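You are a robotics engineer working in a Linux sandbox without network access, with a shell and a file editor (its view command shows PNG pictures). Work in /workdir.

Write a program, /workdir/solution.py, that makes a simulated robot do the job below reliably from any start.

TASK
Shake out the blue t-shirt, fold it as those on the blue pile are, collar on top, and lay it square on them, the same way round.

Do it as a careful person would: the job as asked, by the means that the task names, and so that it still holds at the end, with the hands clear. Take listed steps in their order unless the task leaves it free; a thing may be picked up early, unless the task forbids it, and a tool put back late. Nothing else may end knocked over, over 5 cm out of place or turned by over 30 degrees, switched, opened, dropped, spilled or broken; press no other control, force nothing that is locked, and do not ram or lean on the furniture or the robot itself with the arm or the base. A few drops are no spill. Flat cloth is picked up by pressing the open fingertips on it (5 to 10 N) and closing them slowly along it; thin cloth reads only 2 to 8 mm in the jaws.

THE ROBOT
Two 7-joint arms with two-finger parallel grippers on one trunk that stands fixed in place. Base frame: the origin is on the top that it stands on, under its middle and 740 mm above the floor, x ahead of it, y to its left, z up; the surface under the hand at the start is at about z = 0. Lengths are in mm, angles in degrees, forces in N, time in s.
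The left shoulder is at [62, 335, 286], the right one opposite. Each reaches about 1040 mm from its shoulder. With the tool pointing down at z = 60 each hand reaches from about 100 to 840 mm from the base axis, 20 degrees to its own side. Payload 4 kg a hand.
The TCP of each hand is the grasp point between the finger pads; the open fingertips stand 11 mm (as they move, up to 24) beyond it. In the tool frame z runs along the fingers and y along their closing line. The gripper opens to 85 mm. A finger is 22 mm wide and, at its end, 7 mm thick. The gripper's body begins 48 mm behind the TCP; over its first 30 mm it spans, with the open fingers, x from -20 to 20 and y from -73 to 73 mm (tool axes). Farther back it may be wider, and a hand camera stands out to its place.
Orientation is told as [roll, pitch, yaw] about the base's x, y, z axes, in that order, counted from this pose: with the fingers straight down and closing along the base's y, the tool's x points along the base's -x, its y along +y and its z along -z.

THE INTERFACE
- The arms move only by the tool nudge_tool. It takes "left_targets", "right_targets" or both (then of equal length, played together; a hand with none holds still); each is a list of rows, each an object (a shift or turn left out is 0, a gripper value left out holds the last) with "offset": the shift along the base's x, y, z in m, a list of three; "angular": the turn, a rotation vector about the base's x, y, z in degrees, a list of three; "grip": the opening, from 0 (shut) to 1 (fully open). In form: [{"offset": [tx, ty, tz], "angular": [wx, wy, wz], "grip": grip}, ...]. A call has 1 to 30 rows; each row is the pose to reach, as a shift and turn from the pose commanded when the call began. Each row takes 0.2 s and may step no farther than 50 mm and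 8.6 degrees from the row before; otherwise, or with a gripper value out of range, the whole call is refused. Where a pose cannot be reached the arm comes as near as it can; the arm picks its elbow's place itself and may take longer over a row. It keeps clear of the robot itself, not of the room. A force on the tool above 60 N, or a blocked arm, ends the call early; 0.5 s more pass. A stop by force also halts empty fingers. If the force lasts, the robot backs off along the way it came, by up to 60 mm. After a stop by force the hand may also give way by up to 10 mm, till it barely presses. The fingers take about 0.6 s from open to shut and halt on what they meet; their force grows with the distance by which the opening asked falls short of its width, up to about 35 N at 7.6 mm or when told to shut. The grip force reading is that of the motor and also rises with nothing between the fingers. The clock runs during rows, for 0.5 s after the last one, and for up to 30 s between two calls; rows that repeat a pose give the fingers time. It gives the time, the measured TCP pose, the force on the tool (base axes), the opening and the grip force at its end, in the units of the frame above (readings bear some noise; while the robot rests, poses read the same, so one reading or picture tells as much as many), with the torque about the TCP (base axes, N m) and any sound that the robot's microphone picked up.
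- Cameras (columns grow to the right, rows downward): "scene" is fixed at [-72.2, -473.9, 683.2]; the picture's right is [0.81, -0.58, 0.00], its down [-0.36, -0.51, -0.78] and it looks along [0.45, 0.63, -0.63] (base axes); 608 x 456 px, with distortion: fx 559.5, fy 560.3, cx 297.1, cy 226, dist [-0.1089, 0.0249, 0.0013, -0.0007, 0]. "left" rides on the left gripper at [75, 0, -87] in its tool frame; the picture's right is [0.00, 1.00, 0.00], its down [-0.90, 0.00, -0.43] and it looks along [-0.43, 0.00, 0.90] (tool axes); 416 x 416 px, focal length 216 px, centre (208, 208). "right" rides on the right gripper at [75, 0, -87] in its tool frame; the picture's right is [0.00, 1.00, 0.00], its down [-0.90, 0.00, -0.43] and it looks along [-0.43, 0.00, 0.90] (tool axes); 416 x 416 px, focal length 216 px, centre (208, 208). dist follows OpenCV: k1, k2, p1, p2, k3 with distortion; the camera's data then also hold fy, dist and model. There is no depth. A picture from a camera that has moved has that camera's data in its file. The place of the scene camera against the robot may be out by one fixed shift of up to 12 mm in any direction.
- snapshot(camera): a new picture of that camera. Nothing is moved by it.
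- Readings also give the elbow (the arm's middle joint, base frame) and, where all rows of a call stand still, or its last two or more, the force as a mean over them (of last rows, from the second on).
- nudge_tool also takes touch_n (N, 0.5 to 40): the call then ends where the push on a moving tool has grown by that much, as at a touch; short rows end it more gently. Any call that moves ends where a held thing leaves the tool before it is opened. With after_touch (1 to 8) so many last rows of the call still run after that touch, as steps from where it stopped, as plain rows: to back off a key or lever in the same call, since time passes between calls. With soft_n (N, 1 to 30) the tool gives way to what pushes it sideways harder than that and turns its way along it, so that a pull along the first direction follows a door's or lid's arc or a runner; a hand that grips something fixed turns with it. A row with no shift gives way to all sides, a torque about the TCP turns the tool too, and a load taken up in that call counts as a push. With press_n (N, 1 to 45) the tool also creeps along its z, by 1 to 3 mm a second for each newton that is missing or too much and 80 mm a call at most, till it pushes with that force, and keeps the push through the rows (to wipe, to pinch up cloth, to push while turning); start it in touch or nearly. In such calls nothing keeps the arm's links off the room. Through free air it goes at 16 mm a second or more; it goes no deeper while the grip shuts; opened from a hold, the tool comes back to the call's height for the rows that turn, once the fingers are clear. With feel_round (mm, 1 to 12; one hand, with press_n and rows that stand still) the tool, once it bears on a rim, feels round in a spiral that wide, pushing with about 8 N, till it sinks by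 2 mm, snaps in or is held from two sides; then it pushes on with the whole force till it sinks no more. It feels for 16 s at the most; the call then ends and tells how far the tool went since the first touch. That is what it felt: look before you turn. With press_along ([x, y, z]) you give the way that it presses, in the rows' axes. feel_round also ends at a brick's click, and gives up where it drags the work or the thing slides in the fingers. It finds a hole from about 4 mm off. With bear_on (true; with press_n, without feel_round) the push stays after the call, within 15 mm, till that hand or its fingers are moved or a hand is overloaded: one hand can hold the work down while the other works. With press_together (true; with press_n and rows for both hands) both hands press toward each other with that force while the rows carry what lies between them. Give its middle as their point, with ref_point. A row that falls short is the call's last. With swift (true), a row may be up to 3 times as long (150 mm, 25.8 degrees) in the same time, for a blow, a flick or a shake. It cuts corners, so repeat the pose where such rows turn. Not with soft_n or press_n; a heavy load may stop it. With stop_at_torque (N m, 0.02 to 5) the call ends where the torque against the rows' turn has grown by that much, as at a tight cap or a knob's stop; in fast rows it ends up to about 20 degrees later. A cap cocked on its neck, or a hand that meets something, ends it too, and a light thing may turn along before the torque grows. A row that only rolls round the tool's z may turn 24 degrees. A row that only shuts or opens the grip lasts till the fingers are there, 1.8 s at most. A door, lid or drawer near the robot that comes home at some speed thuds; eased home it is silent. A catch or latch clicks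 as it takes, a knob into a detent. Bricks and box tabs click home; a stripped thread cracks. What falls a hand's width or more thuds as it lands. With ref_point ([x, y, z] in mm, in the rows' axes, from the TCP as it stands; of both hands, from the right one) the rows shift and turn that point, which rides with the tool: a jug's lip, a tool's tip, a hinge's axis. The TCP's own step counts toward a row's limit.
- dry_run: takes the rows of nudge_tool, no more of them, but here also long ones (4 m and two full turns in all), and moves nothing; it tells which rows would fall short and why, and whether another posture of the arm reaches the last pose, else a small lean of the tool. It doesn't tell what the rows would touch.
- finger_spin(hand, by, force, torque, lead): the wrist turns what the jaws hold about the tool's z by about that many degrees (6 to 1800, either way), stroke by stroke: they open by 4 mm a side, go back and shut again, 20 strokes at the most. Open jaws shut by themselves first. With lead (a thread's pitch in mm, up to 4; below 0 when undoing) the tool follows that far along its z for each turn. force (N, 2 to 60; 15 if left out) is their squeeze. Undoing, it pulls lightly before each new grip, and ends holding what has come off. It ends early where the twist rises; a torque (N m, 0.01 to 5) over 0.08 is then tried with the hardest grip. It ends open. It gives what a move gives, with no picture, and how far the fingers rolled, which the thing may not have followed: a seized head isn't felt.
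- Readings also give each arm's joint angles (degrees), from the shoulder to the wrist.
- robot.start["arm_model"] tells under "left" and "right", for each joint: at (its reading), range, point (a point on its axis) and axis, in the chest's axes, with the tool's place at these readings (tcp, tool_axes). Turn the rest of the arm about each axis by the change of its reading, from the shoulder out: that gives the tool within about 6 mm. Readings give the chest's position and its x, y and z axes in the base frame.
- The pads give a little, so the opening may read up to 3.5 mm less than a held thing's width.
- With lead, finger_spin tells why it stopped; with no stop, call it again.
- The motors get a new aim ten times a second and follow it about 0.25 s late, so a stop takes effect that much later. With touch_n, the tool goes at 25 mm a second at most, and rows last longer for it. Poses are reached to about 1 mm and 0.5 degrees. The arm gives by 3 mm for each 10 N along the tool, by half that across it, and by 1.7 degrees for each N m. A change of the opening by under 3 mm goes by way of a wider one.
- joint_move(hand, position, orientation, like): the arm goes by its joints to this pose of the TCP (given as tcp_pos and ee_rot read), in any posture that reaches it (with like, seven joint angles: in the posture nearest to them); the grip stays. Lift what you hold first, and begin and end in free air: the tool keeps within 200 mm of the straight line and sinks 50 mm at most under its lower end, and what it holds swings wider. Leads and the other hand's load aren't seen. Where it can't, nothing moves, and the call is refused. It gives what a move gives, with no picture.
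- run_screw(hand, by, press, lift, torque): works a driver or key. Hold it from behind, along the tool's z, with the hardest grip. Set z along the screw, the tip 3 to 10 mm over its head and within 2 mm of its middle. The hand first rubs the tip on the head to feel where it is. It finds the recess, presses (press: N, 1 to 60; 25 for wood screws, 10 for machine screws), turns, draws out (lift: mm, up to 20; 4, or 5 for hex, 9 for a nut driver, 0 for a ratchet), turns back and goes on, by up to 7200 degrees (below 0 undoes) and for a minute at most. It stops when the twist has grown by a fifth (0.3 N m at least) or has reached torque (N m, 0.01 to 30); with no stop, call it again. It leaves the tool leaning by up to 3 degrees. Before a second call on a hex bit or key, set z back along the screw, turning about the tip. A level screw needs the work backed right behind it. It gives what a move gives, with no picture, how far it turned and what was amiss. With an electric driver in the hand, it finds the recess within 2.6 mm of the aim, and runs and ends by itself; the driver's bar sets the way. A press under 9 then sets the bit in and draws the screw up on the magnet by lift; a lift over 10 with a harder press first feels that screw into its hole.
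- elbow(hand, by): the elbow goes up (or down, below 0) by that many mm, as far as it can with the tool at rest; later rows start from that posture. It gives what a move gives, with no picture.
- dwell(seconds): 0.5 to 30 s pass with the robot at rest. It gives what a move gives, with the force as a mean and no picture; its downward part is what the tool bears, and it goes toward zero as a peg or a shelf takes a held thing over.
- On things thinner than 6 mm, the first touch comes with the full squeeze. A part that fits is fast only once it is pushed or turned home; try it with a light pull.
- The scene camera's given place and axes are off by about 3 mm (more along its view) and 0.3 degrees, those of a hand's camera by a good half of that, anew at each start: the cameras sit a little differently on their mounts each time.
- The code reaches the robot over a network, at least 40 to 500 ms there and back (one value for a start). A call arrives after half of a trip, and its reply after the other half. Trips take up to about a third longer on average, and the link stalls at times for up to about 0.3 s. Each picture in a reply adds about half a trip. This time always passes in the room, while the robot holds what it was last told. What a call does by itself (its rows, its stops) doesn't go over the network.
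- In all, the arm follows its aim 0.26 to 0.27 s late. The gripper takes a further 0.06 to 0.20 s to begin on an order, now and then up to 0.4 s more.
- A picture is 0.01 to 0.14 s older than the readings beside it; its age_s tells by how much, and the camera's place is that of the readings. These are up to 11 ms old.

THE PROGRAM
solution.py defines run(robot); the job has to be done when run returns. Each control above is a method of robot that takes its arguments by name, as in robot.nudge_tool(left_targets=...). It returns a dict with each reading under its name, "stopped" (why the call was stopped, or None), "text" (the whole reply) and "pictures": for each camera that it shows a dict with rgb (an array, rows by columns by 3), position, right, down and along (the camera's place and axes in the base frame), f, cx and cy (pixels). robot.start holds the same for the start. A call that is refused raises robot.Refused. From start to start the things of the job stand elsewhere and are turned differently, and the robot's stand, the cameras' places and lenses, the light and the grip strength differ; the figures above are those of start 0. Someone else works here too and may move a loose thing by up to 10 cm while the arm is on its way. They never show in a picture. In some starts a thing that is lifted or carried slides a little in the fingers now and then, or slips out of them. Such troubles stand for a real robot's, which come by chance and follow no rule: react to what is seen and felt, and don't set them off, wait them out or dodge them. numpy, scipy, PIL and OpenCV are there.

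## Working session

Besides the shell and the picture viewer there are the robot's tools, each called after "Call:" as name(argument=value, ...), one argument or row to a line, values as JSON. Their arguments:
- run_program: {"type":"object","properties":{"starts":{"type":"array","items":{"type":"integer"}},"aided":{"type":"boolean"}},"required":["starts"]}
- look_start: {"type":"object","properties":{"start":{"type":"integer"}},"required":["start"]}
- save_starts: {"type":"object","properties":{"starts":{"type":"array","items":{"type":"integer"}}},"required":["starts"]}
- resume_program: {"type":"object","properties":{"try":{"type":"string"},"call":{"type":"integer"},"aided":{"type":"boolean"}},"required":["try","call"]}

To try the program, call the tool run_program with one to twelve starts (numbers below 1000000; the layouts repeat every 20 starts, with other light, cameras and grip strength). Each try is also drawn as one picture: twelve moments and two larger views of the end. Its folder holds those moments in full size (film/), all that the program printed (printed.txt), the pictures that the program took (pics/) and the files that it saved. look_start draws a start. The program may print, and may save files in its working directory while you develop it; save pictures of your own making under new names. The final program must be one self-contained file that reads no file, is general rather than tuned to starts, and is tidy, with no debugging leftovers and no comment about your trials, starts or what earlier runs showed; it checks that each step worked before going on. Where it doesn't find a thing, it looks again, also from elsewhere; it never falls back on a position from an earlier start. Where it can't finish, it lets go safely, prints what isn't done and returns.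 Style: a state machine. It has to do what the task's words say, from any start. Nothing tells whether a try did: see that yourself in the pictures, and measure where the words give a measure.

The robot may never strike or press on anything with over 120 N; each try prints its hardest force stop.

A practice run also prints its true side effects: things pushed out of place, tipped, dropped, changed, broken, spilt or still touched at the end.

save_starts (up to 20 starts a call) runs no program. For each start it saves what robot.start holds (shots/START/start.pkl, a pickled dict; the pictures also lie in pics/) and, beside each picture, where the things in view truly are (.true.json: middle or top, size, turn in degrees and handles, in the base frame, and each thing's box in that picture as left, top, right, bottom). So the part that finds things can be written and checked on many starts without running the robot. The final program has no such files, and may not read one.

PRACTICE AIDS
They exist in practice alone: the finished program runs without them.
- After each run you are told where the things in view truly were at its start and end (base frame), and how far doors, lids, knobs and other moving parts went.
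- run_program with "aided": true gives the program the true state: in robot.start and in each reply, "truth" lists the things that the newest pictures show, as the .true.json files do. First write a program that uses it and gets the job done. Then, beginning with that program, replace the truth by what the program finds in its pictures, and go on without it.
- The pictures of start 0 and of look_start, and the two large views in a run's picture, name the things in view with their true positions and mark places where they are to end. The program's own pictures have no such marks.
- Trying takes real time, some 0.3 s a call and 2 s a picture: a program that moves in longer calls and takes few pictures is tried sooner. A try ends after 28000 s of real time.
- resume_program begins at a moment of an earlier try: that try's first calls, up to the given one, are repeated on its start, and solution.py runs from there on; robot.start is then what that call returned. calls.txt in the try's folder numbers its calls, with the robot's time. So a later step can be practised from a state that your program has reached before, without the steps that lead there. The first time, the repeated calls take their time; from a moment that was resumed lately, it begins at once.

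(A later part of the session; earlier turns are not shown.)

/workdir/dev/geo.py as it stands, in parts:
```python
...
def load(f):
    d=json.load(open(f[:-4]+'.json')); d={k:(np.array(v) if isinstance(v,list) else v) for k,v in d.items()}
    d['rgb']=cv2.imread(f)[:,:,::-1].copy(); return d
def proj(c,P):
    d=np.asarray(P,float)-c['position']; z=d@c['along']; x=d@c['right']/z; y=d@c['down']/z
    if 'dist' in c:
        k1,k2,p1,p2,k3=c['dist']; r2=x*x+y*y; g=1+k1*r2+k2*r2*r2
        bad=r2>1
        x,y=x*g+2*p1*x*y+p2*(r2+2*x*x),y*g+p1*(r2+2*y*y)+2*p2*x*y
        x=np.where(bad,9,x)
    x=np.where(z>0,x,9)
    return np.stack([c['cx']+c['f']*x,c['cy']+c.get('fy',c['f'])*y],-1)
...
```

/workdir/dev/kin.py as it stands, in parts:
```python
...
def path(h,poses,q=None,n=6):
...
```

```bash
cd /workdir/runs; ls; cat 005_start4/log.txt; grep -h -E "STOP|!!|miss|no stance|taut" 005_*/log.txt | sed -E 's/\| L.*STOP/STOP/' | cut -c1-200
```

```text
002_start1
003_start18
004_start17
004_start18
004_start5
005_start0
005_start1
005_start12
005_start13
005_start2
005_start3
005_start4
005_start5
005_start6
005_start7
005_start8
005_start9
1 [look] t=3.0 w=0 | L 379 188 408 r -0 -0 57 F 0 1 0 o=84.9 q 6 6 -21 82 2 92 97 | R 404 -262 369 r -0 -0 -49 F -0 -0 -1 o=85.1 q 62 53 127 91 -46 117 -176
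   !! right hand out of reach, approached as far as the arm can: row 10 (row 10: joint 6, 7 at its end (1 is at the shoulder); short by 41.0 mm and 8.0 degrees)
4 [over] t=6.3 w=17 | L 284 102 30 r 0 0 33 F -0 -0 0 o=51.3 q 33 34 -16 130 27 20 74 | R 298 -470 378 r 0 0 -45 F -0 0 -1 o=85.1 q 48 32 126 100 -26 100 -147
5 [pinch] t=9.7 w=87 | L 285 101 28 r -0 0 33 F 0 -1 4 o=4.8 q 34 34 -16 130 28 18 74 | R 298 -470 378 r 0 0 -45 F -1 0 -0 o=85.1 q 48 32 126 100 -26 100 -147
6 [lift] t=13.1 w=92 | L 310 -119 461 r -23 21 37 F -0 1 -1 o=4.8 q 19 14 -39 74 -10 70 84 | R 298 -470 378 r 0 0 -45 F 1 0 -0 o=85.1 q 48 32 126 100 -26 100 -147
   !! left hand out of reach, approached as far as the arm can: row 13 (row 13: the arm would meet the other arm; short by 16.0 mm and 2.0 degrees)
7 [shake] t=15.2 w=47 | L 310 -115 458 r -23 21 37 F 1 0 -1 o=4.8 q 32 11 -20 76 -17 71 90 | R 298 -470 378 r 0 0 -45 F -1 1 -0 o=85.1 q 48 32 126 100 -26 100 -147
8 [drag] t=16.0 w=17 | L 310 -121 459 r -24 21 37 F -0 -0 -2 o=4.8 q 33 11 -20 75 -17 71 89 | R 298 -470 378 r 0 0 -45 F 0 -1 -1 o=85.1 q 48 32 126 100 -26 100 -147
   !! left hand out of reach, approached as far as the arm can: row 1 (row 1: the arm would meet the other arm; short by 32.0 mm and 2.0 degrees)
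9 [look] t=19.5 w=64 | L 296 84 454 r -8 12 68 F -0 0 0 o=84.8 q 24 -4 -12 85 -11 88 75 | R 293 -316 410 r 0 -0 -65 F 0 1 -0 o=85.1 q 68 46 143 98 -29 117 -175
   !! right hand out of reach, approached as far as the arm can: row 8 (row 8: joint 6, 7 at its end (1 is at the shoulder); short by 41.0 mm and 5.0 degrees)
12 [over] t=21.2 w=6 | L 316 43 397 r -6 10 52 F -0 2 0 o=51.0 q 27 5 -15 87 -9 82 87 | R 294 -304 375 r 0 0 -65 F -0 -0 -1 o=51.2 q 69 50 142 105 -31 115 -174
   !! right hand out of reach, approached as far as the arm can: row 2 (row 2: the arm would meet the other arm; short by 16.0 mm and 0.0 degrees)
13 [pinch] t=24.5 w=3 | L 316 43 379 r -7 10 52 F -1 1 1 o=0.0 q 27 5 -15 90 -9 78 88 | R 294 -304 360 r 0 0 -65 F 0 0 -0 o=0.0 q 68 51 142 108 -32 113 -174
missed
14 [look] t=26.7 w=2 | L 310 85 391 r -5 9 60 F -0 0 0 o=84.8 q 24 0 -13 92 -8 82 84 | R 294 -294 364 r 0 0 -66 F 0 -1 -2 o=85.1 q 69 52 143 106 -32 115 -175
   !! right hand out of reach, approached as far as the arm can: row 4 (row 4: the arm would meet the other arm; short by 29.0 mm and 4.0 degrees)
17 [over] t=30.9 w=15 | L 221 -111 32 r 0 0 -24 F 0 0 1 o=50.7 q 55 45 -23 101 26 39 112 | R 300 -470 381 r -0 0 -45 F -0 0 -0 o=85.1 q 54 28 124 99 -23 97 -155
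18 [pinch] t=34.5 w=84 | L 222 -112 28 r -0 -0 -25 F -1 -1 5 o=7.5 q 55 46 -23 101 26 38 112 | R 300 -470 381 r -0 0 -45 F -0 0 -0 o=85.1 q 54 28 124 99 -23 97 -155
19 [lift] t=37.5 w=79 | L 287 -180 447 r -26 16 16 F -1 0 -0 o=7.4 q 34 21 -31 66 -10 73 100 | R 300 -470 381 r -0 0 -45 F 0 -0 -0 o=85.1 q 54 28 124 99 -23 97 -155
   !! left hand out of reach, approached as far as the arm can: row 12 (row 12: the arm would meet the other arm; short by 15.0 mm and 3.0 degrees)
20 [shake] t=39.6 w=51 | L 285 -179 447 r -26 16 16 F 1 1 -0 o=7.4 q 42 19 -17 67 -16 73 104 | R 300 -470 381 r -0 0 -45 F -0 0 -0 o=85.1 q 54 28 124 99 -23 97 -155
21 [drag] t=40.5 w=16 | L 286 -180 447 r -26 16 16 F 0 -1 -1 o=7.4 q 43 19 -17 67 -16 73 104 | R 300 -470 381 r -0 0 -45 F 1 0 0 o=85.1 q 54 28 124 99 -23 97 -155
   !! left hand out of reach, approached as far as the arm can: row 1 (row 1: the arm would meet the other arm; short by 24.0 mm and 8.0 degrees)
22 [look] t=43.4 w=57 | L 287 -6 448 r -13 14 47 F 0 0 0 o=85.3 q 36 2 -10 82 -13 82 85 | R 296 -356 404 r -0 0 -60 F -0 -1 1 o=85.1 q 71 38 137 99 -26 108 -175
   !! right hand out of reach, approached as far as the arm can: row 7 (row 7: the arm would meet the other arm; short by 26.0 mm and 3.0 degrees)
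25 [over] t=49.9 w=32 | L 257 -99 33 r 0 -0 -15 F -1 -0 0 o=51.0 q 32 59 -57 100 59 58 81 | R 323 -245 35 r -0 -0 6 F -1 1 11 o=51.6 q 66 50 72 139 -72 50 -113
26 [pinch] t=54.2 w=159 | L 257 -100 28 r -0 -0 -15 F -1 -0 4 o=8.6 q 32 59 -57 100 60 56 81 | R 323 -244 34 r 0 -0 6 F 0 1 6 o=7.6 q 65 50 72 140 -72 50 -113
27 [lift] t=57.0 w=94 | L 271 21 342 r -8 11 38 F -1 -1 -0 o=8.0 q -18 22 -88 97 14 72 71 | R 298 -143 326 r 7 10 -37 F -0 0 1 o=7.1 q 86 52 130 108 -46 118 -175
   !! right hand out of reach, approached as far as the arm can: row 10 (row 10: joint 6, 7 at its end (1 is at the shoulder); short by 19.0 mm and 4.0 degrees)
28 [stretch] t=59.0 w=63 | L 271 43 352 r -8 11 38 F -0 -3 -1 o=8.0 q -27 22 -94 97 13 74 74 | R 296 -154 338 r 7 10 -37 F -0 3 1 o=7.1 q 86 50 131 107 -44 118 -175 STOP stopped in row 3 (right hand): the force on the tool changed by as much as was asked; the 
taut 199.5163652435559
29 [ease] t=59.9 w=28 | L 274 60 384 r -8 11 38 F -0 -6 -3 o=8.0 q -34 22 -100 93 12 80 76 | R 296 -152 340 r 8 10 -37 F 1 8 2 o=7.4 q 86 50 131 107 -44 118 -175
   !! right hand out of reach, approached as far as the arm can: row 1 (row 1: joint 6, 7 at its end (1 is at the shoulder); short by 43.0 mm and 0.0 degrees)
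30 [shake] t=61.7 w=54 | L 276 61 385 r -8 11 38 F -1 -8 -2 o=8.0 q -33 22 -99 93 12 80 76 | R 291 -152 342 r 8 10 -37 F -0 9 2 o=7.4 q 87 49 132 107 -43 118 -176
32 [lay] t=62.8 w=35 | L 250 70 388 r -7 11 46 F 1 -12 -3 o=8.3 q -44 18 -110 96 10 80 68 | R 290 -150 342 r 8 10 -37 F -1 13 3 o=7.4 q 88 49 132 108 -43 118 -176
   !! right hand out of reach, approached as far as the arm can: row 1 (row 1: joint 6, 7 at its end (1 is at the shoulder); short by 38.0 mm and 8.0 degrees)
33 [look] t=65.3 w=66 | L 256 100 397 r -5 10 52 F 1 -0 0 o=84.8 q -51 19 -114 95 11 84 64 | R 289 -151 342 r 8 10 -37 F 0 -0 0 o=84.9 q 88 49 132 108 -43 118 -175
   !! right hand out of reach, approached as far as the arm can: row 4 (row 4: joint 6, 7 at its end (1 is at the shoulder); short by 14.0 mm and 8.0 degrees)
15 [stretch] t=48.9 w=68 STOP stopped in row 4 (right hand): the force on the tool changed by as much as was asked; the 
taut 391.8059468665579
34 [stretch] t=113.2 w=74 STOP stopped in row 3 (right hand): the force on the tool changed by as much as was asked; the 
taut 460.7036140513769
15 [stretch] t=47.7 w=61 STOP stopped in row 3 (left hand): the force on the tool changed by as much as was asked; the c
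taut 335.3136293084431
34 [stretch] t=100.6 w=51 STOP stopped in row 4 (right hand): the force on the tool changed by as much as was asked; the 
taut 443.8004619195433
15 [stretch] t=56.6 w=50 STOP stopped in row 3 (left hand): the force on the tool changed by as much as was asked; the c
taut 410.00304876915243
34 [stretch] t=113.4 w=61 STOP stopped in row 3 (left hand): the force on the tool changed by as much as was asked; the c
taut 454.8035729850855
15 [stretch] t=52.2 w=46 STOP stopped in row 2 (right hand): the force on the tool changed by as much as was asked; the 
taut 354.40204570515675
34 [stretch] t=108.7 w=98 STOP stopped in row 4 (right hand): the force on the tool changed by as much as was asked; the 
taut 502.5008159197356
15 [stretch] t=46.1 w=107 STOP stopped in row 3 (left hand): the force on the tool changed by as much as was asked; the c
taut 410.80239775346973
34 [stretch] t=101.8 w=86 STOP stopped in row 3 (left hand): the force on the tool changed by as much as was asked; the c
taut 458.30529126336734
15 [stretch] t=45.6 w=27 STOP stopped in row 2 (right hand): the force on the tool changed by as much as was asked; the 
taut 153.45064353074574
34 [stretch] t=98.8 w=57 STOP stopped in row 3 (right hand): the force on the tool changed by as much as was asked; the 
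taut 457.70570238964683
   !! right hand out of reach, approached as far as the arm can: row 10 (row 10: joint 6, 7 at its end (1 is at the shoulder); short by 41.0 mm and 8.0 degrees)
   !! left hand out of reach, approached as far as the arm can: row 13 (row 13: the arm would meet the other arm; short by 16.0 mm and 2.0 degrees)
   !! left hand out of reach, approached as far as the arm can: row 1 (row 1: the arm would meet the other arm; short by 32.0 mm and 2.0 degrees)
   !! right hand out of reach, approached as far as the arm can: row 8 (row 8: joint 6, 7 at its end (1 is at the shoulder); short by 41.0 mm and 5.0 degrees)
   !! right hand out of reach, approached as far as the arm can: row 2 (row 2: the arm would meet the other arm; short by 16.0 mm and 0.0 degrees)
missed
   !! right hand out of reach, approached as far as the arm can: row 4 (row 4: the arm would meet the other arm; short by 29.0 mm and 4.0 degrees)
   !! left hand out of reach, approached as far as the arm can: row 12 (row 12: the arm would meet the other arm; short by 15.0 mm and 3.0 degrees)
   !! left hand out of reach, approached as far as the arm can: row 1 (row 1: the arm would meet the other arm; short by 24.0 mm and 8.0 degrees)
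   !! right hand out of reach, approached as far as the arm can: row 7 (row 7: the arm would meet the other arm; short by 26.0 mm and 3.0 degrees)
   !! right hand out of reach, approached as far as the arm can: row 10 (row 10: joint 6, 7 at its end (1 is at the shoulder); short by 19.0 mm and 4.0 degrees)
28 [stretch] t=59.0 w=63 STOP stopped in row 3 (right hand): the force on the tool changed by as much as was asked; the 
taut 199.5163652435559
   !! right hand out of reach, approached as far as the arm can: row 1 (row 1: joint 6, 7 at its end (1 is at the shoulder); short by 43.0 mm and 0.0 degrees)
   !! right hand out of reach, approached as far as the arm can: row 1 (row 1: joint 6, 7 at its end (1 is at the shoulder); short by 38.0 mm and 8.0 degrees)
   !! right hand out of reach, approached as far as the arm can: row 4 (row 4: joint 6, 7 at its end (1 is at the shoulder); short by 14.0 mm and 8.0 degrees)
15 [stretch] t=46.9 w=33 STOP stopped in row 2 (right hand): the force on the tool changed by as much as was asked; the 
taut 194.8029003890856
34 [stretch] t=105.4 w=81 STOP stopped in row 4 (left hand): the force on the tool changed by as much as was asked; the c
taut 447.4017098760352
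15 [stretch] t=58.5 w=32 STOP stopped in row 2 (right hand): the force on the tool changed by as much as was asked; the 
taut 268.52968178583166
   !! left hand out of reach, approached as far as the arm can: row 18 (row 18: joint 1, 7 at its end (1 is at the shoulder); short by 40.0 mm and 2.0 degrees)
34 [stretch] t=112.0 w=123 STOP stopped in row 6 (right hand): the force on the tool changed by as much as was asked; the 
taut 324.40077065259885
15 [stretch] t=41.7 w=51 STOP stopped in row 3 (left hand): the force on the tool changed by as much as was asked; the c
taut 418.30344249121356
34 [stretch] t=98.2 w=96 STOP stopped in row 3 (right hand): the force on the tool changed by as much as was asked; the 
taut 426.00039906084595
15 [stretch] t=39.1 w=50 STOP stopped in row 3 (right hand): the force on the tool changed by as much as was asked; the 
taut 336.6016191286073
34 [stretch] t=89.0 w=105 STOP stopped in row 4 (left hand): the force on the tool changed by as much as was asked; the c
taut 343.1008452335844
   !! left hand out of reach, approached as far as the arm can: row 11 (row 11: joint 6, 7 at its end (1 is at the shoulder); short by 12.0 mm and 3.0 degrees)
   !! left hand out of reach, approached as far as the arm can: row 8 (row 8: the arm would meet the robot's body; short by 27.0 mm and 3.0 degrees)
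missed
   !! left hand out of reach, approached as far as the arm can: row 7 (row 7: joint 6, 7 at its end (1 is at the shoulder); short by 26.0 mm and 6.0 degrees)
   !! left hand out of reach, approached as far as the arm can: row 3 (row 3: the arm would meet the robot's body; short by 21.0 mm and 4.0 degrees)
missed
11 [look] t=18.7 w=30 STOP stopped in row 5 (left hand): the arm was blocked (arm near the robot's body); the command
   !! left hand out of reach, approached as far as the arm can: row 5 (row 5: joint 6, 7 at its end (1 is at the shoulder); short by 10.0 mm and 2.0 degrees)
   !! stops so far: 1
   !! left hand out of reach, approached as far as the arm can: row 1 (row 1: the arm would meet the robot's body; short by 33.0 mm and 4.0 degrees)
   !! stops so far: 1
   !! stops so far: 1
missed
16 [look] t=24.9 w=27 STOP stopped in row 5 (left hand): the arm was blocked (arm near the robot's body); the command
   !! left hand out of reach, approached as far as the arm can: row 5 (row 5: joint 6, 7 at its end (1 is at the shoulder); short by 10.0 mm and 2.0 degrees)
   !! stops so far: 2
no stance
   !! left hand out of reach, approached as far as the arm can: row 4 (row 4: the arm would meet the robot's body; short by 22.0 mm and 4.0 degrees)
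   !! stops so far: 2
```

```bash
cd /workdir; cat > dev/grid.py <<'E'
import sys,cv2,numpy as np,glob,os,re
# usage: grid.py out run scale pattern starts...
out,run,sc,pat=sys.argv[1],sys.argv[2],float(sys.argv[3]),sys.argv[4]
rows=[]
for s in sys.argv[5:]:
    fs=sorted(glob.glob(f'runs/{run}_start{s}/{pat}'),key=lambda f:int(re.findall(r'\d+',os.path.basename(f))[0]))
    ims=[]
    for f in fs:
        i=cv2.imread(f)[15:345,100:520]; i=cv2.resize(i,None,fx=sc,fy=sc,interpolation=cv2.INTER_AREA if sc<1 else cv2.INTER_CUBIC)
        cv2.putText(i,f'{s} {os.path.basename(f)[:-4]}',(3,14),0,.5,(0,0,255),1); ims.append(i)
    n=int(1950/ims[0].shape[1])
    for k in range(0,len(ims),n): rows.append(np.hstack(ims[k:k+n]))
w=max(r.shape[1] for r in rows)
cv2.imwrite(out,np.vstack([np.pad(r,((0,0),(0,w-r.shape[1]),(0,0))) for r in rows]),[cv2.IMWRITE_JPEG_QUALITY,90])
E
python3 dev/grid.py pics/a.jpg 005 .9 'o*.png' 0 1 2 3 5; python3 dev/grid.py pics/b.jpg 005 .9 'o*.png' 6 7 8 12 13; cut -c1-170 runs/005_start12/log.txt; python3 - <<E
import pickle
for s in range(20):
    d=pickle.load(open(f'shots/{s}/start.pkl','rb')); print(s,d['left_joint angles'],d['right_joint angles'])
E
```

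```text
1 [look] t=3.4 w=0 | L 289 250 450 r -0 0 90 F -1 1 -0 o=85.2 q -20 -10 -29 88 -5 101 80 | R 290 -121 451 r 0 0 -90 F 0 -0 1 o=85.0 q 11 1 -31 79 0 100 47
4 [over] t=7.3 w=20 | L 272 106 32 r 0 0 38 F -0 0 -0 o=51.1 q 27 35 -26 131 42 22 54 | R 301 -470 379 r -0 0 -45 F -0 0 -0 o=85.0 q 56 -21 61 99 18 91 139
5 [pinch] t=15.4 w=198 | L 273 105 27 r -0 0 38 F 0 -1 6 o=6.5 q 28 36 -24 132 43 20 53 | R 301 -470 379 r -0 0 -45 F -0 1 -1 o=85.0 q 56 -21 61 99 18 91 139
6 [lift] t=19.5 w=107 | L 320 -114 570 r -35 30 35 F 0 -0 -0 o=5.1 q -2 11 -56 67 -18 72 85 | R 301 -470 379 r -0 0 -45 F 0 -0 -0 o=85.0 q 56 -21 61 99 18 91 139
7 [shake] t=21.7 w=47 | L 318 -114 570 r -35 30 35 F -0 0 -1 o=5.1 q -2 11 -56 67 -19 72 85 | R 301 -470 379 r -0 0 -45 F 0 0 0 o=85.0 q 56 -21 61 99 18 91 139
8 [drag] t=26.0 w=104 | L 320 385 44 r -0 0 45 F -0 0 0 o=5.1 q -23 28 -13 139 25 14 122 | R 301 -469 379 r -0 -0 -45 F -0 1 0 o=85.0 q 56 -21 61 99 18 91 139
9 [look] t=30.3 w=49 | L 290 249 449 r 0 -0 90 F 0 1 0 o=85.3 q -37 -12 -41 87 -8 102 85 | R 288 -120 450 r -0 -0 -90 F -0 -0 -1 o=85.0 q 53 -0 10 80 0 100 48
12 [over] t=33.8 w=16 | L 309 389 31 r 0 10 62 F 0 1 0 o=50.9 q -35 34 -18 134 8 21 129 | R 323 37 32 r 0 0 -72 F -1 -0 0 o=51.2 q 57 41 4 105 -5 34 58
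13 [pinch] t=51.6 w=387 | L 309 390 26 r -0 10 62 F 0 -1 4 o=4.0 q -35 35 -18 135 9 19 128 | R 323 38 26 r 0 0 -72 F -1 0 6 o=3.9 q 56 42 3 106 -4 32 58
14 [lift] t=54.4 w=69 | L 280 286 448 r -7 19 69 F 0 0 -0 o=4.0 q -48 -12 -23 93 -23 106 131 | R 280 -66 448 r 7 18 -69 F -0 0 -0 o=3.9 q 43 -6 6 90 -15 84 73
15 [stretch] t=56.6 w=50 | L 280 314 449 r -7 19 69 F 0 -2 -1 o=4.0 q -49 -10 -20 92 -22 107 135 | R 281 -96 448 r 7 18 -69 F -1 3 -1 o=3.9 q 42 -8 9 91 -15 86 77 STOP st
taut 410.00304876915243
16 [ease] t=57.5 w=17 | L 280 308 450 r -7 19 69 F -1 -0 0 o=4.0 q -48 -11 -20 92 -22 107 134 | R 279 -88 450 r 7 18 -69 F 0 1 0 o=3.9 q 42 -8 8 91 -15 86 76
17 [shake] t=59.3 w=40 | L 279 307 450 r -7 19 69 F 0 -0 -0 o=4.0 q -44 -11 -17 93 -22 106 133 | R 279 -87 448 r 7 18 -69 F 1 0 -0 o=3.9 q 41 -8 7 91 -15 85 76
19 [lay] t=63.2 w=84 | L 531 308 40 r -0 -0 45 F 1 -3 0 o=4.0 q -15 46 -27 100 29 41 107 | R 528 -87 42 r -0 1 -45 F 1 3 1 o=3.9 q 28 47 2 88 -2 45 110
20 [look] t=68.0 w=34 | L 292 251 451 r -0 -0 90 F -1 1 0 o=85.2 q -24 -10 -32 87 -5 101 81 | R 289 -121 452 r 0 -0 -90 F -0 0 1 o=85.1 q 47 0 4 80 0 100 48
23 [over] t=71.6 w=11 | L 315 37 30 r 0 0 22 F 0 -0 1 o=51.5 q 23 44 -37 116 44 36 68 | R 301 -470 380 r 0 0 -45 F 1 -0 -0 o=85.1 q 52 -18 61 99 16 90 142
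24 [pinch] t=79.4 w=107 | L 316 36 27 r 0 0 21 F 1 -0 5 o=7.2 q 24 44 -36 116 45 34 67 | R 301 -470 380 r 0 0 -45 F -1 -0 -0 o=85.1 q 52 -18 61 99 16 90 142
25 [lift] t=83.0 w=56 | L 318 -115 567 r -35 30 35 F -1 0 -1 o=4.7 q -8 14 -68 68 -12 70 81 | R 301 -470 380 r 0 0 -45 F 0 -1 0 o=85.1 q 52 -18 61 99 16 90 142
26 [shake] t=86.0 w=40 | L 318 -115 567 r -35 30 35 F 1 -1 -1 o=4.7 q -9 14 -68 68 -12 70 81 | R 301 -470 380 r 0 0 -45 F -0 -0 -0 o=85.1 q 52 -18 61 99 16 90 142
27 [drag] t=91.0 w=71 | L 322 386 46 r 0 0 45 F 1 -0 -0 o=4.7 q -29 29 -22 138 36 18 110 | R 301 -470 380 r 0 0 -45 F -0 1 -0 o=85.1 q 52 -18 61 99 16 90 142
28 [look] t=95.5 w=33 | L 290 250 450 r -0 -0 90 F -0 -0 1 o=85.4 q -57 -17 -50 87 -13 103 96 | R 290 -120 451 r -0 -0 -90 F 0 -0 0 o=85.1 q 51 0 9 80 -0 100 48
31 [over] t=99.5 w=13 | L 321 389 31 r 0 0 2 F -1 1 0 o=51.2 q -29 32 -21 139 46 16 144 | R 418 -9 32 r -0 0 -106 F 0 -0 -0 o=51.2 q 47 44 9 99 -10 38 41
32 [pinch] t=108.1 w=295 | L 322 390 28 r 0 -0 2 F 0 -1 6 o=7.2 q -28 33 -20 139 47 14 143 | R 418 -8 26 r -0 0 -105 F -1 1 5 o=4.0 q 47 44 8 100 -10 37 42
33 [lift] t=111.5 w=139 | L 279 316 449 r -7 19 69 F -0 -1 -1 o=5.7 q -83 -14 -41 92 -26 111 146 | R 278 -95 447 r 7 18 -69 F -0 1 0 o=4.0 q 42 -9 9 92 -15 85 76
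34 [stretch] t=113.4 w=61 | L 280 337 449 r -7 19 69 F -0 -3 -0 o=5.7 q -82 -12 -40 91 -24 111 147 | R 280 -118 447 r 7 18 -69 F 1 2 -0 o=4.0 q 41 -10 12 93 -15 87 80 STO
taut 454.8035729850855
35 [ease] t=114.4 w=26 | L 280 330 450 r -7 19 69 F -1 -1 -1 o=5.7 q -82 -12 -40 91 -24 111 146 | R 280 -110 450 r 7 18 -69 F 0 2 -1 o=4.0 q 41 -9 11 92 -15 87 79
36 [shake] t=116.3 w=58 | L 278 330 450 r -7 19 69 F -0 -1 -1 o=5.7 q -64 -10 -29 91 -22 109 141 | R 278 -110 451 r 7 18 -69 F 0 1 0 o=4.0 q 41 -10 10 92 -15 87 78
38 [lay] t=120.1 w=96 | L 532 328 39 r 0 0 45 F 0 -2 1 o=5.7 q -19 47 -30 100 33 43 107 | R 531 -109 41 r 0 0 -45 F -1 2 -0 o=3.5 q 26 46 2 90 -3 44 113
39 [look] t=125.0 w=40 | L 290 252 450 r -0 -0 90 F 0 0 0 o=85.1 q -30 -11 -36 88 -6 101 83 | R 293 -120 449 r -0 -0 -90 F -0 0 -0 o=85.4 q 45 0 4 80 0 100 48
0 [24.3, 13.3, -18.9, 88.2, 4.3, 79.2, 136.4] [-34.9, 31.0, -62.1, 87.6, 27.8, 78.1, 150.4]
1 [-15.5, 22.5, -39.2, 85.5, 14.3, 77.1, 155.2] [0.3, 20.8, -38.0, 86.3, 13.0, 77.3, 140.7]
2 [-20.6, 26.4, -46.7, 91.5, 20.0, 70.8, 150.2] [-2.7, 20.5, -41.7, 84.8, 13.7, 79.9, 140.5]
3 [30.6, 24.6, -8.0, 65.1, 3.3, 90.5, 142.2] [121.2, -39.0, 83.0, 99.5, 38.7, 86.9, 137.4]
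4 [13.7, 35.1, -29.4, 57.3, 16.4, 91.1, 141.8] [19.4, 32.5, 54.3, 80.0, -26.3, 80.6, -145.2]
5 [7.6, 22.7, -33.6, 80.9, 12.5, 80.1, 138.7] [-32.2, 32.9, -70.4, 87.0, 31.1, 82.0, 140.4]
6 [-31.8, 26.9, -62.4, 86.8, 24.0, 80.8, 148.1] [-7.0, 19.0, -44.3, 85.5, 13.3, 80.9, 142.2]
7 [-5.1, 12.4, -30.6, 95.5, 6.5, 73.9, 153.2] [-15.5, 16.5, -49.6, 87.4, 12.6, 81.8, 145.3]
8 [13.9, 21.4, -24.4, 79.3, 8.8, 81.1, 141.8] [-46.4, 42.0, -88.9, 97.1, 42.4, 83.9, 132.4]
9 [6.1, 24.6, 51.0, 78.4, -18.9, 85.7, -136.3] [48.2, 23.3, 0.0, 78.1, 0.0, 78.6, 131.9]
10 [-2.9, 18.2, -39.9, 81.4, 11.6, 84.5, 143.3] [-29.5, 28.3, -64.6, 81.7, 25.5, 85.6, 145.8]
11 [24.2, 11.1, -16.8, 87.3, 3.2, 82.1, 138.8] [-37.9, 35.7, -80.1, 87.1, 35.2, 86.5, 137.6]
12 [-11.5, 13.1, -39.7, 91.0, 8.5, 79.0, 150.9] [0.9, 21.8, -37.8, 87.9, 13.6, 75.0, 139.7]
13 [-9.4, 15.5, -38.1, 98.2, 10.1, 69.7, 148.9] [-19.6, 19.8, -58.7, 86.4, 16.9, 83.2, 140.4]
14 [10.7, 23.4, -27.9, 87.3, 11.3, 72.1, 139.8] [-39.3, 32.5, -77.1, 87.3, 31.7, 85.4, 141.6]
15 [-33.4, 26.8, -74.8, 100.2, 26.9, 74.0, 132.4] [-3.7, 21.1, -39.1, 95.1, 14.1, 68.8, 141.3]
16 [-1.4, 13.4, -30.4, 86.0, 6.8, 82.5, 150.8] [-25.9, 32.3, -64.6, 84.2, 29.3, 81.7, 140.6]
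17 [0.8, 17.6, -32.8, 87.9, 9.7, 77.3, 145.4] [-16.2, 31.6, -53.6, 82.2, 25.4, 79.0, 141.9]
18 [8.3, 22.3, -32.1, 81.2, 11.8, 79.8, 139.5] [-47.3, 39.3, -89.2, 93.9, 39.4, 86.5, 135.5]
19 [-30.2, 25.2, -58.7, 86.1, 21.6, 80.9, 150.5] [-30.6, 34.2, -68.5, 89.5, 32.2, 78.5, 138.9]
```

View /workdir/pics/a.jpg

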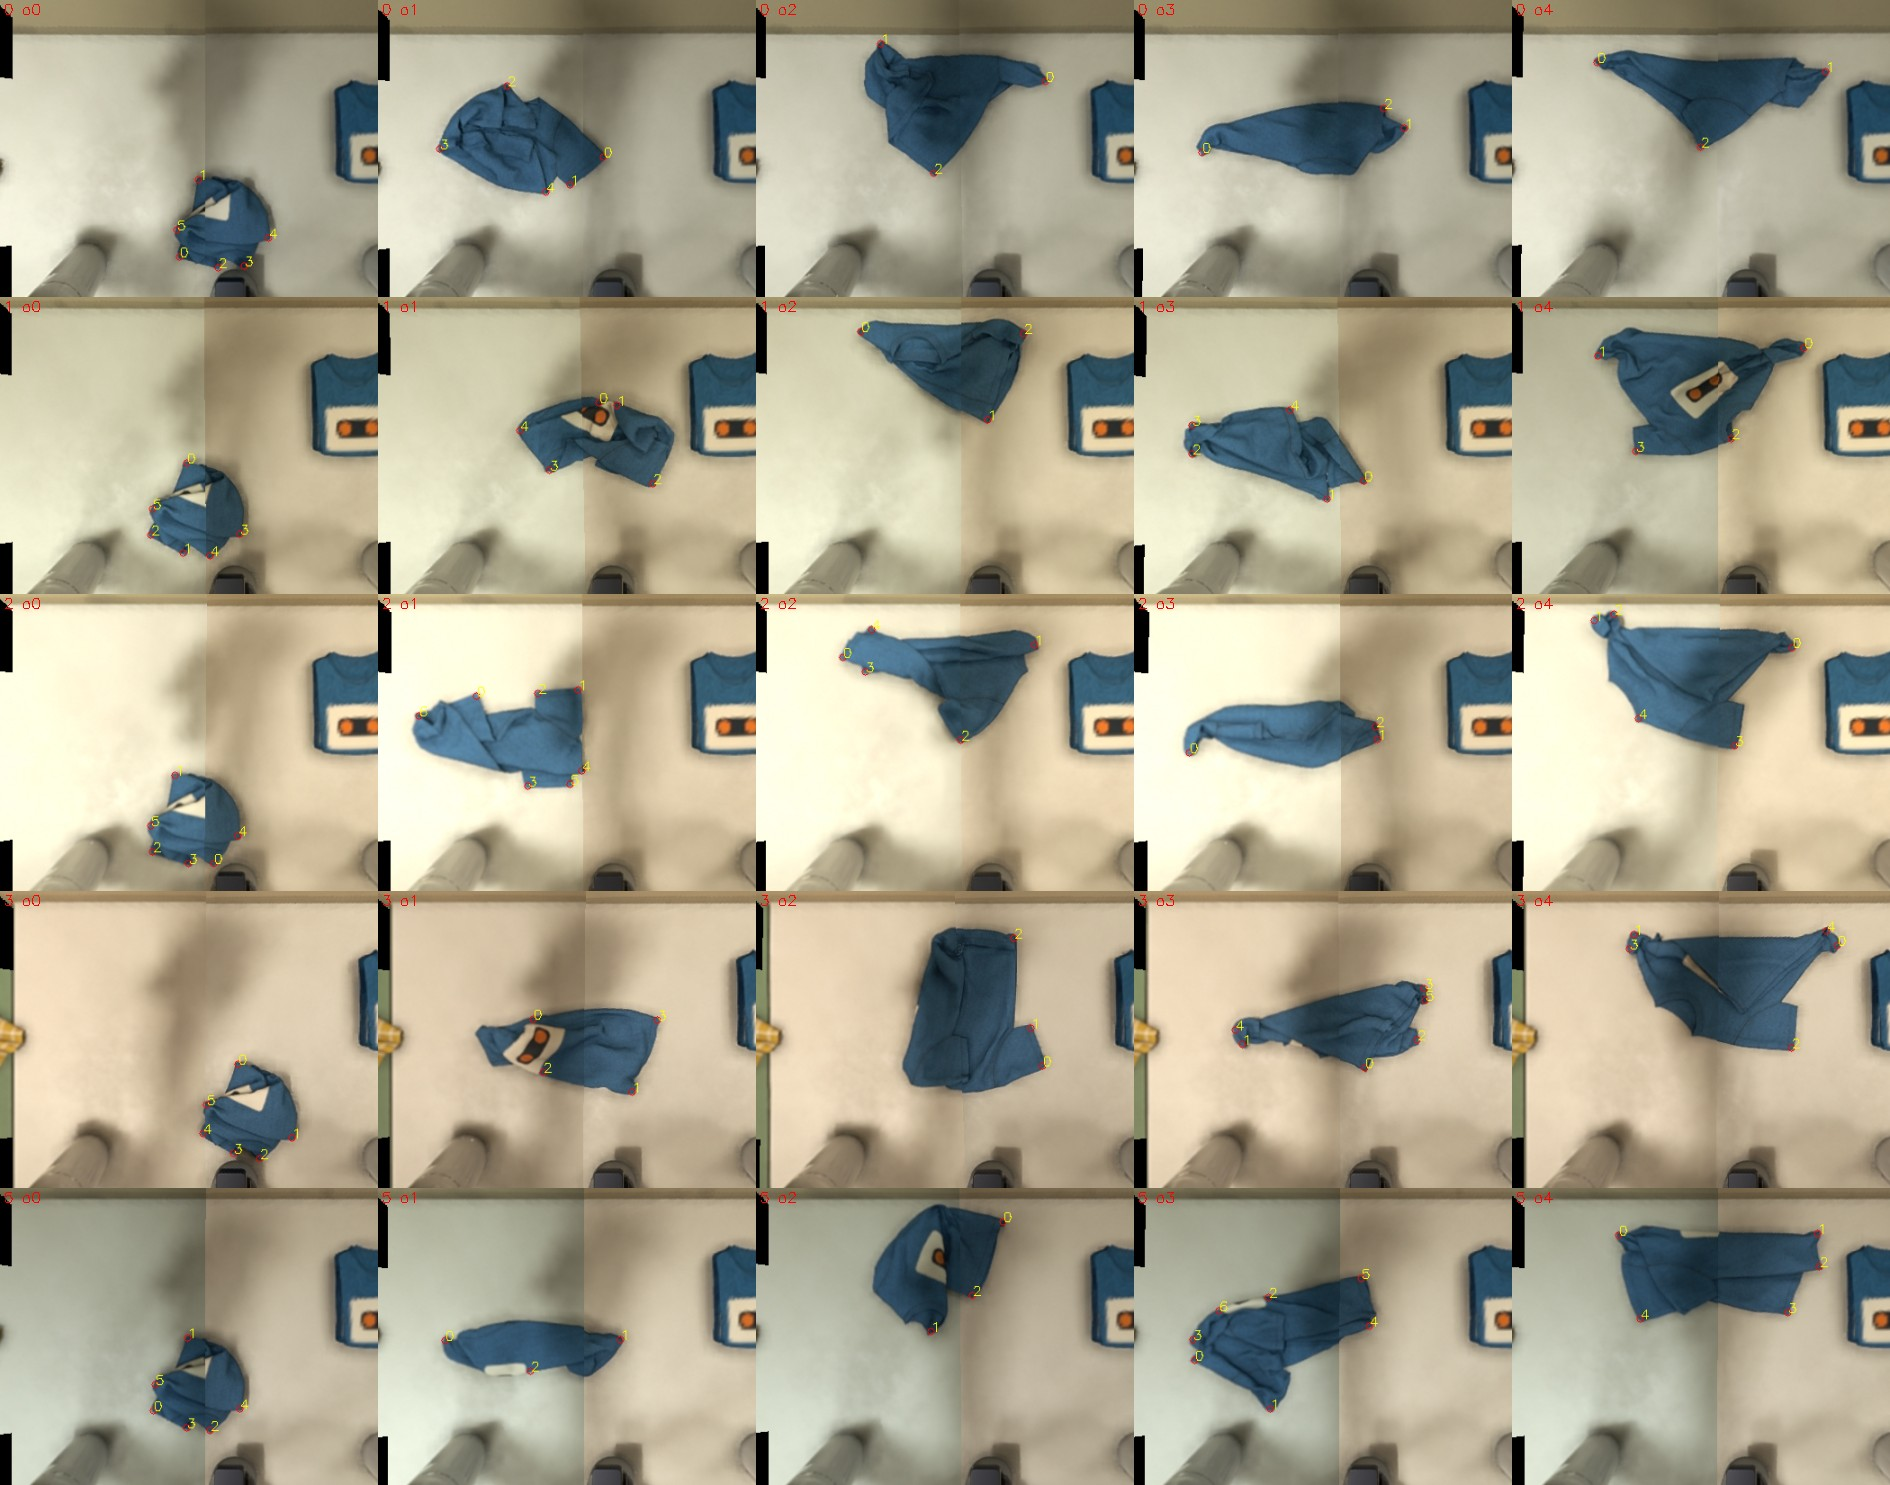

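View /workdir/pics/b.jpg

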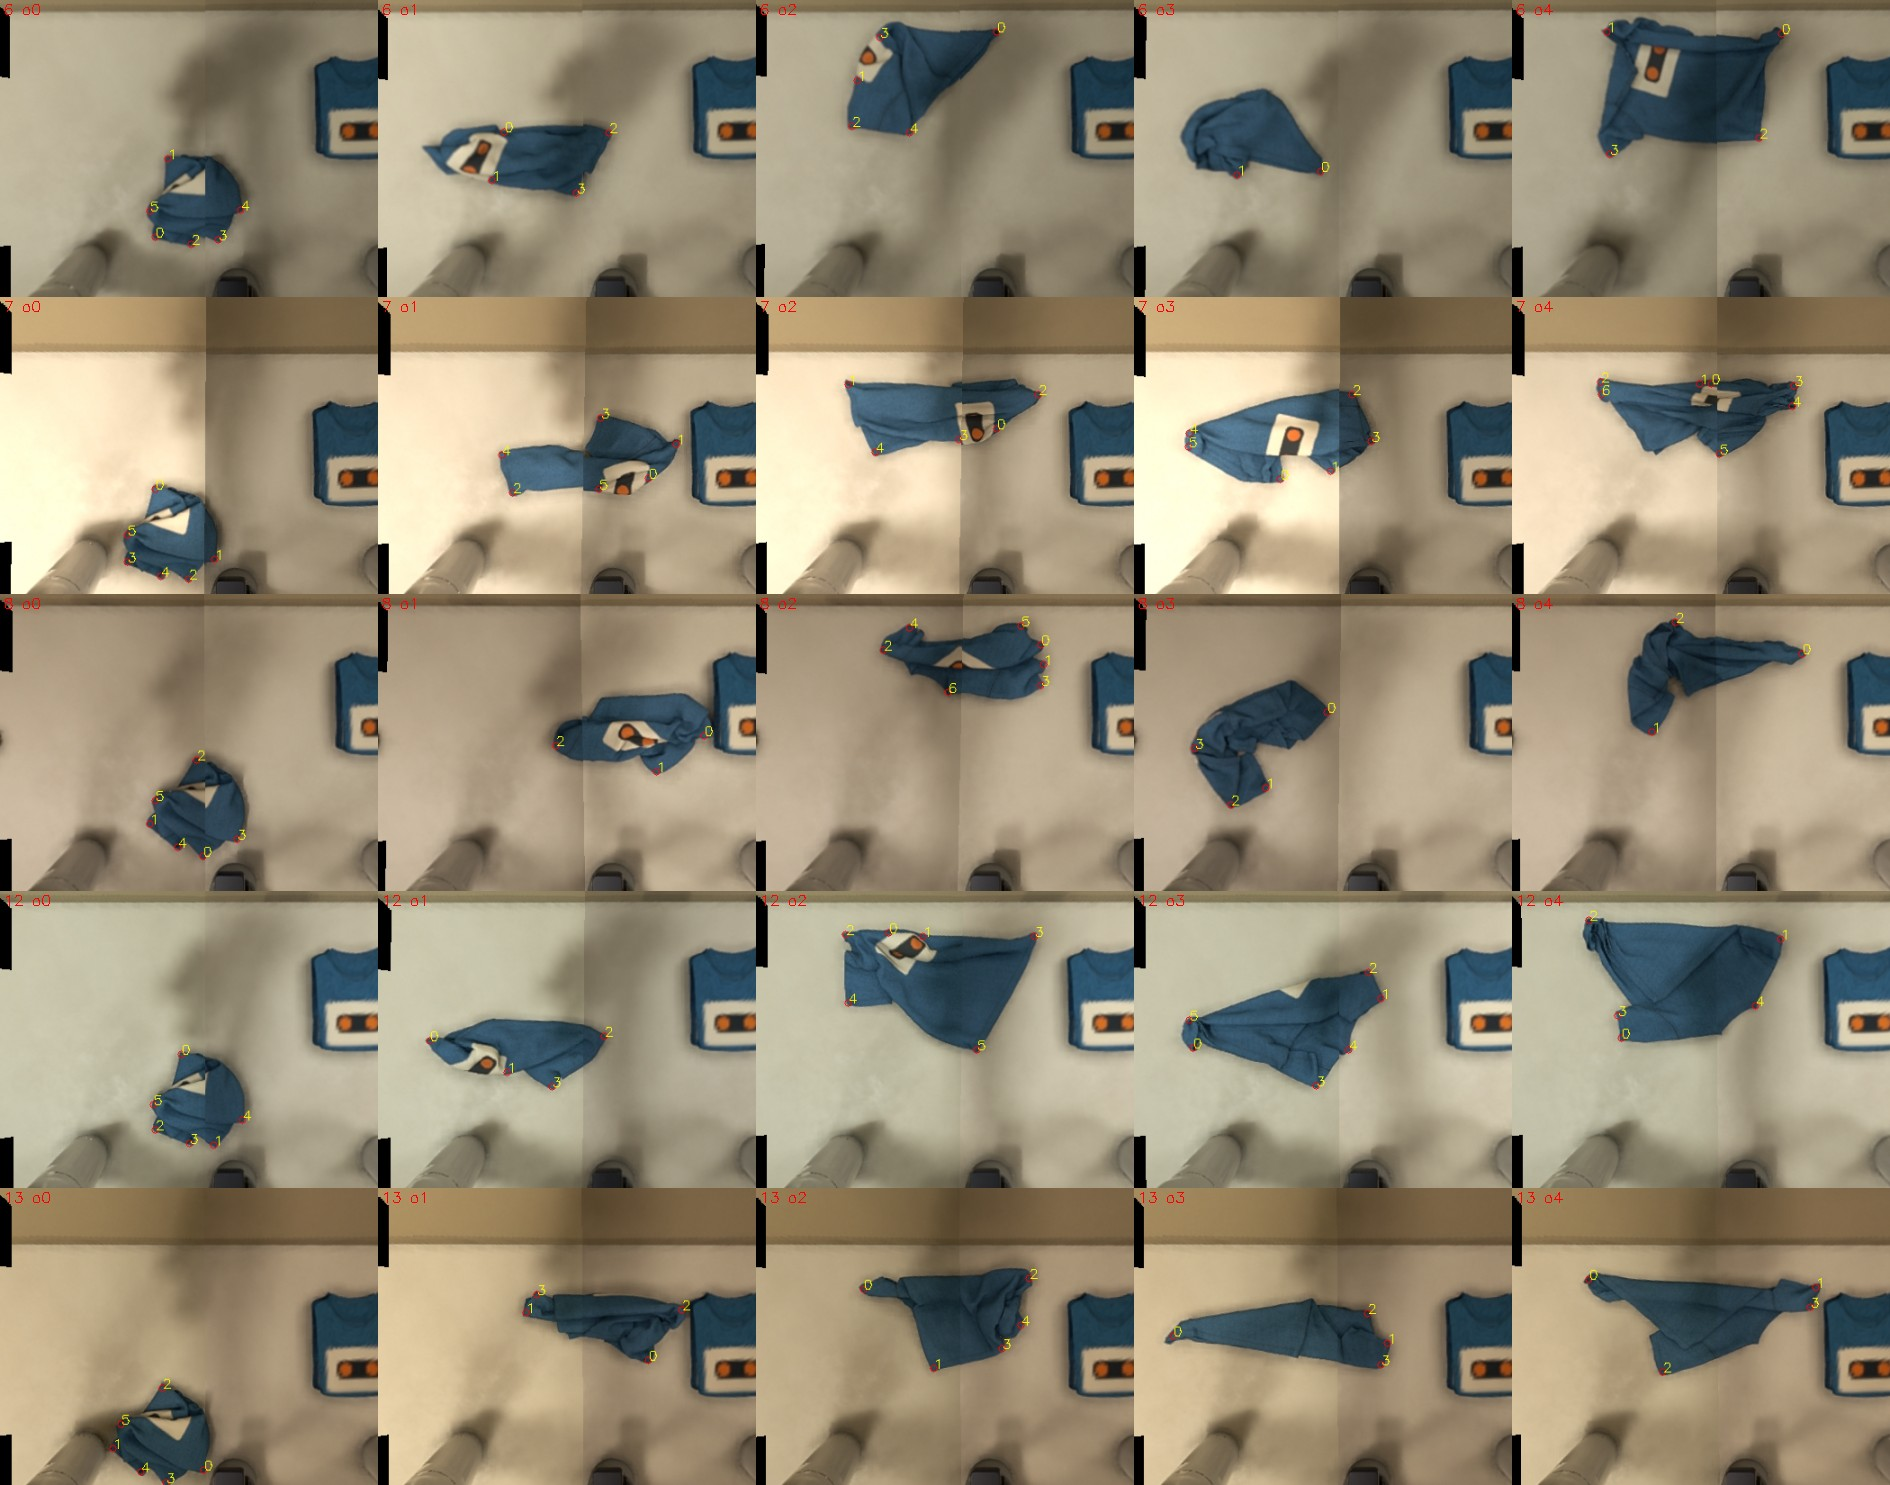

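```bash
cd /workdir; cat > dev/zoom.py <<'E'
import sys,pickle,cv2,numpy as np
sys.path.insert(0,'dev')
from geo import proj
def zoom(f,x0=640,x1=160,y0=420,y1=-200,res=.8,z=5,gain=True):
    cams=pickle.load(open(f,'rb'))[0]
    X,Y=np.meshgrid(np.arange(x0,x1,-res),np.arange(y0,y1,-res),indexing='ij')
    c=cams[0]
    uv=proj(c,np.stack([X,Y,np.full(X.shape,z)],-1)).astype(np.float32)-.5
    ims=[];ds=[]
    for c in cams:
        uv=proj(c,np.stack([X,Y,np.full(X.shape,z)],-1)).astype(np.float32)-.5
        ims.append(cv2.remap(c['rgb'],uv[...,0],uv[...,1],cv2.INTER_CUBIC)); ds.append(np.hypot(X-c['position'][0],Y-c['position'][1])+1e4*((uv.min(-1)<0)|(uv.max(-1)>415)))
    k=np.argmin(ds,0); im=np.take_along_axis(np.array(ims),k[None,...,None],0)[0][:,:,::-1].copy()
    if gain: im=np.clip(im*1.6,0,255).astype(np.uint8)
    for x in range(int(np.ceil(x1/100))*100,x0,100):
        r=int((x0-x)/res); cv2.putText(im,str(x),(0,r),0,.4,(0,0,255),1)
        for y in range(int(np.ceil(y1/100))*100,y0,100):
            q=int((y0-y)/res); cv2.drawMarker(im,(q,r),(0,0,255),cv2.MARKER_CROSS,5); cv2.putText(im,str(y),(q-10,10),0,.4,(0,0,255),1)
    cv2.putText(im,f[5:],(5,im.shape[0]-8),0,.5,(0,0,255),1)
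    return im
if __name__=='__main__':
    a=sys.argv[2:]; kw={k:float(v) if k=='res' else int(v) for k,v in (s.split('=') for s in a if '=' in s)}
    ims=[]
    for s in a:
        if '=' in s: continue
        r,st,k=s.split('/'); ims.append(zoom(f'runs/{r}_start{st}/look{k}.pkl',**kw))
    n=max(1,int(1950/ims[0].shape[1]))
    rows=[np.hstack(ims[i:i+n]) for i in range(0,len(ims),n)]; w=rows[0].shape[1]
    cv2.imwrite(sys.argv[1],np.vstack([np.pad(r,((0,0),(0,w-r.shape[1]),(0,0))) for r in rows]),[cv2.IMWRITE_JPEG_QUALITY,92])
E
python3 dev/zoom.py pics/a.jpg 005/2/4 005/3/4 005/12/4 005/6/4 005/3/2 005/12/2 res=1 y0=400 y1=-220; grep -h "\[pinch\]" -B1 runs/005_*/log.txt | grep -E "over|pinch" | awk '{print $2,$3,$4}' | paste - - | head -40
```

```text
[over] t=9.2 w=19	[pinch] t=13.6 w=99
[over] t=34.5 w=19	[pinch] t=42.9 w=213
[over] t=68.5 w=21	[pinch] t=73.1 w=73
[over] t=98.1 w=24	[pinch] t=106.9 w=148
[over] t=8.2 w=16	[pinch] t=15.8 w=176
[over] t=36.8 w=20	[pinch] t=41.0 w=111
[over] t=63.0 w=12	[pinch] t=71.0 w=105
[over] t=90.7 w=22	[pinch] t=94.8 w=79
[over] t=7.3 w=20	[pinch] t=15.4 w=198
[over] t=33.8 w=16	[pinch] t=51.6 w=387
[over] t=71.6 w=11	[pinch] t=79.4 w=107
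[over] t=99.5 w=13	[pinch] t=108.1 w=295
[over] t=8.6 w=18	[pinch] t=12.8 w=75
[over] t=33.3 w=19	[pinch] t=46.5 w=330
[over] t=67.2 w=15	[pinch] t=71.0 w=69
[over] t=89.6 w=13	[pinch] t=103.2 w=255
[over] t=8.3 w=17	[pinch] t=12.5 w=110
[over] t=32.0 w=16	[pinch] t=40.5 w=263
[over] t=63.5 w=13	[pinch] t=67.9 w=74
[over] t=90.8 w=20	[pinch] t=95.4 w=79
[over] t=7.7 w=17	[pinch] t=11.0 w=78
[over] t=32.9 w=29	[pinch] t=41.3 w=198
[over] t=60.9 w=13	[pinch] t=65.6 w=83
[over] t=84.7 w=12	[pinch] t=93.5 w=174
[over] t=6.3 w=17	[pinch] t=9.7 w=87
[pinch] t=24.5 w=3	[over] t=30.9 w=15
[pinch] t=34.5 w=84	[over] t=49.9 w=32
[pinch] t=54.2 w=159	[over] t=8.0 w=18
[pinch] t=11.7 w=90	[over] t=32.8 w=35
[pinch] t=41.5 w=267	[over] t=64.6 w=11
[pinch] t=68.9 w=77	[over] t=91.1 w=23
[pinch] t=99.5 w=182	[over] t=7.7 w=24
[pinch] t=15.9 w=184	[over] t=38.1 w=38
[pinch] t=52.0 w=332	[over] t=73.7 w=11
[pinch] t=77.2 w=66	[over] t=99.3 w=41
[pinch] t=104.0 w=152	[over] t=8.8 w=17
[pinch] t=12.3 w=90	[over] t=32.0 w=14
[pinch] t=36.7 w=110	[over] t=58.0 w=15
[pinch] t=62.8 w=87	[over] t=83.3 w=22
[pinch] t=92.1 w=163	[over] t=7.8 w=20
```

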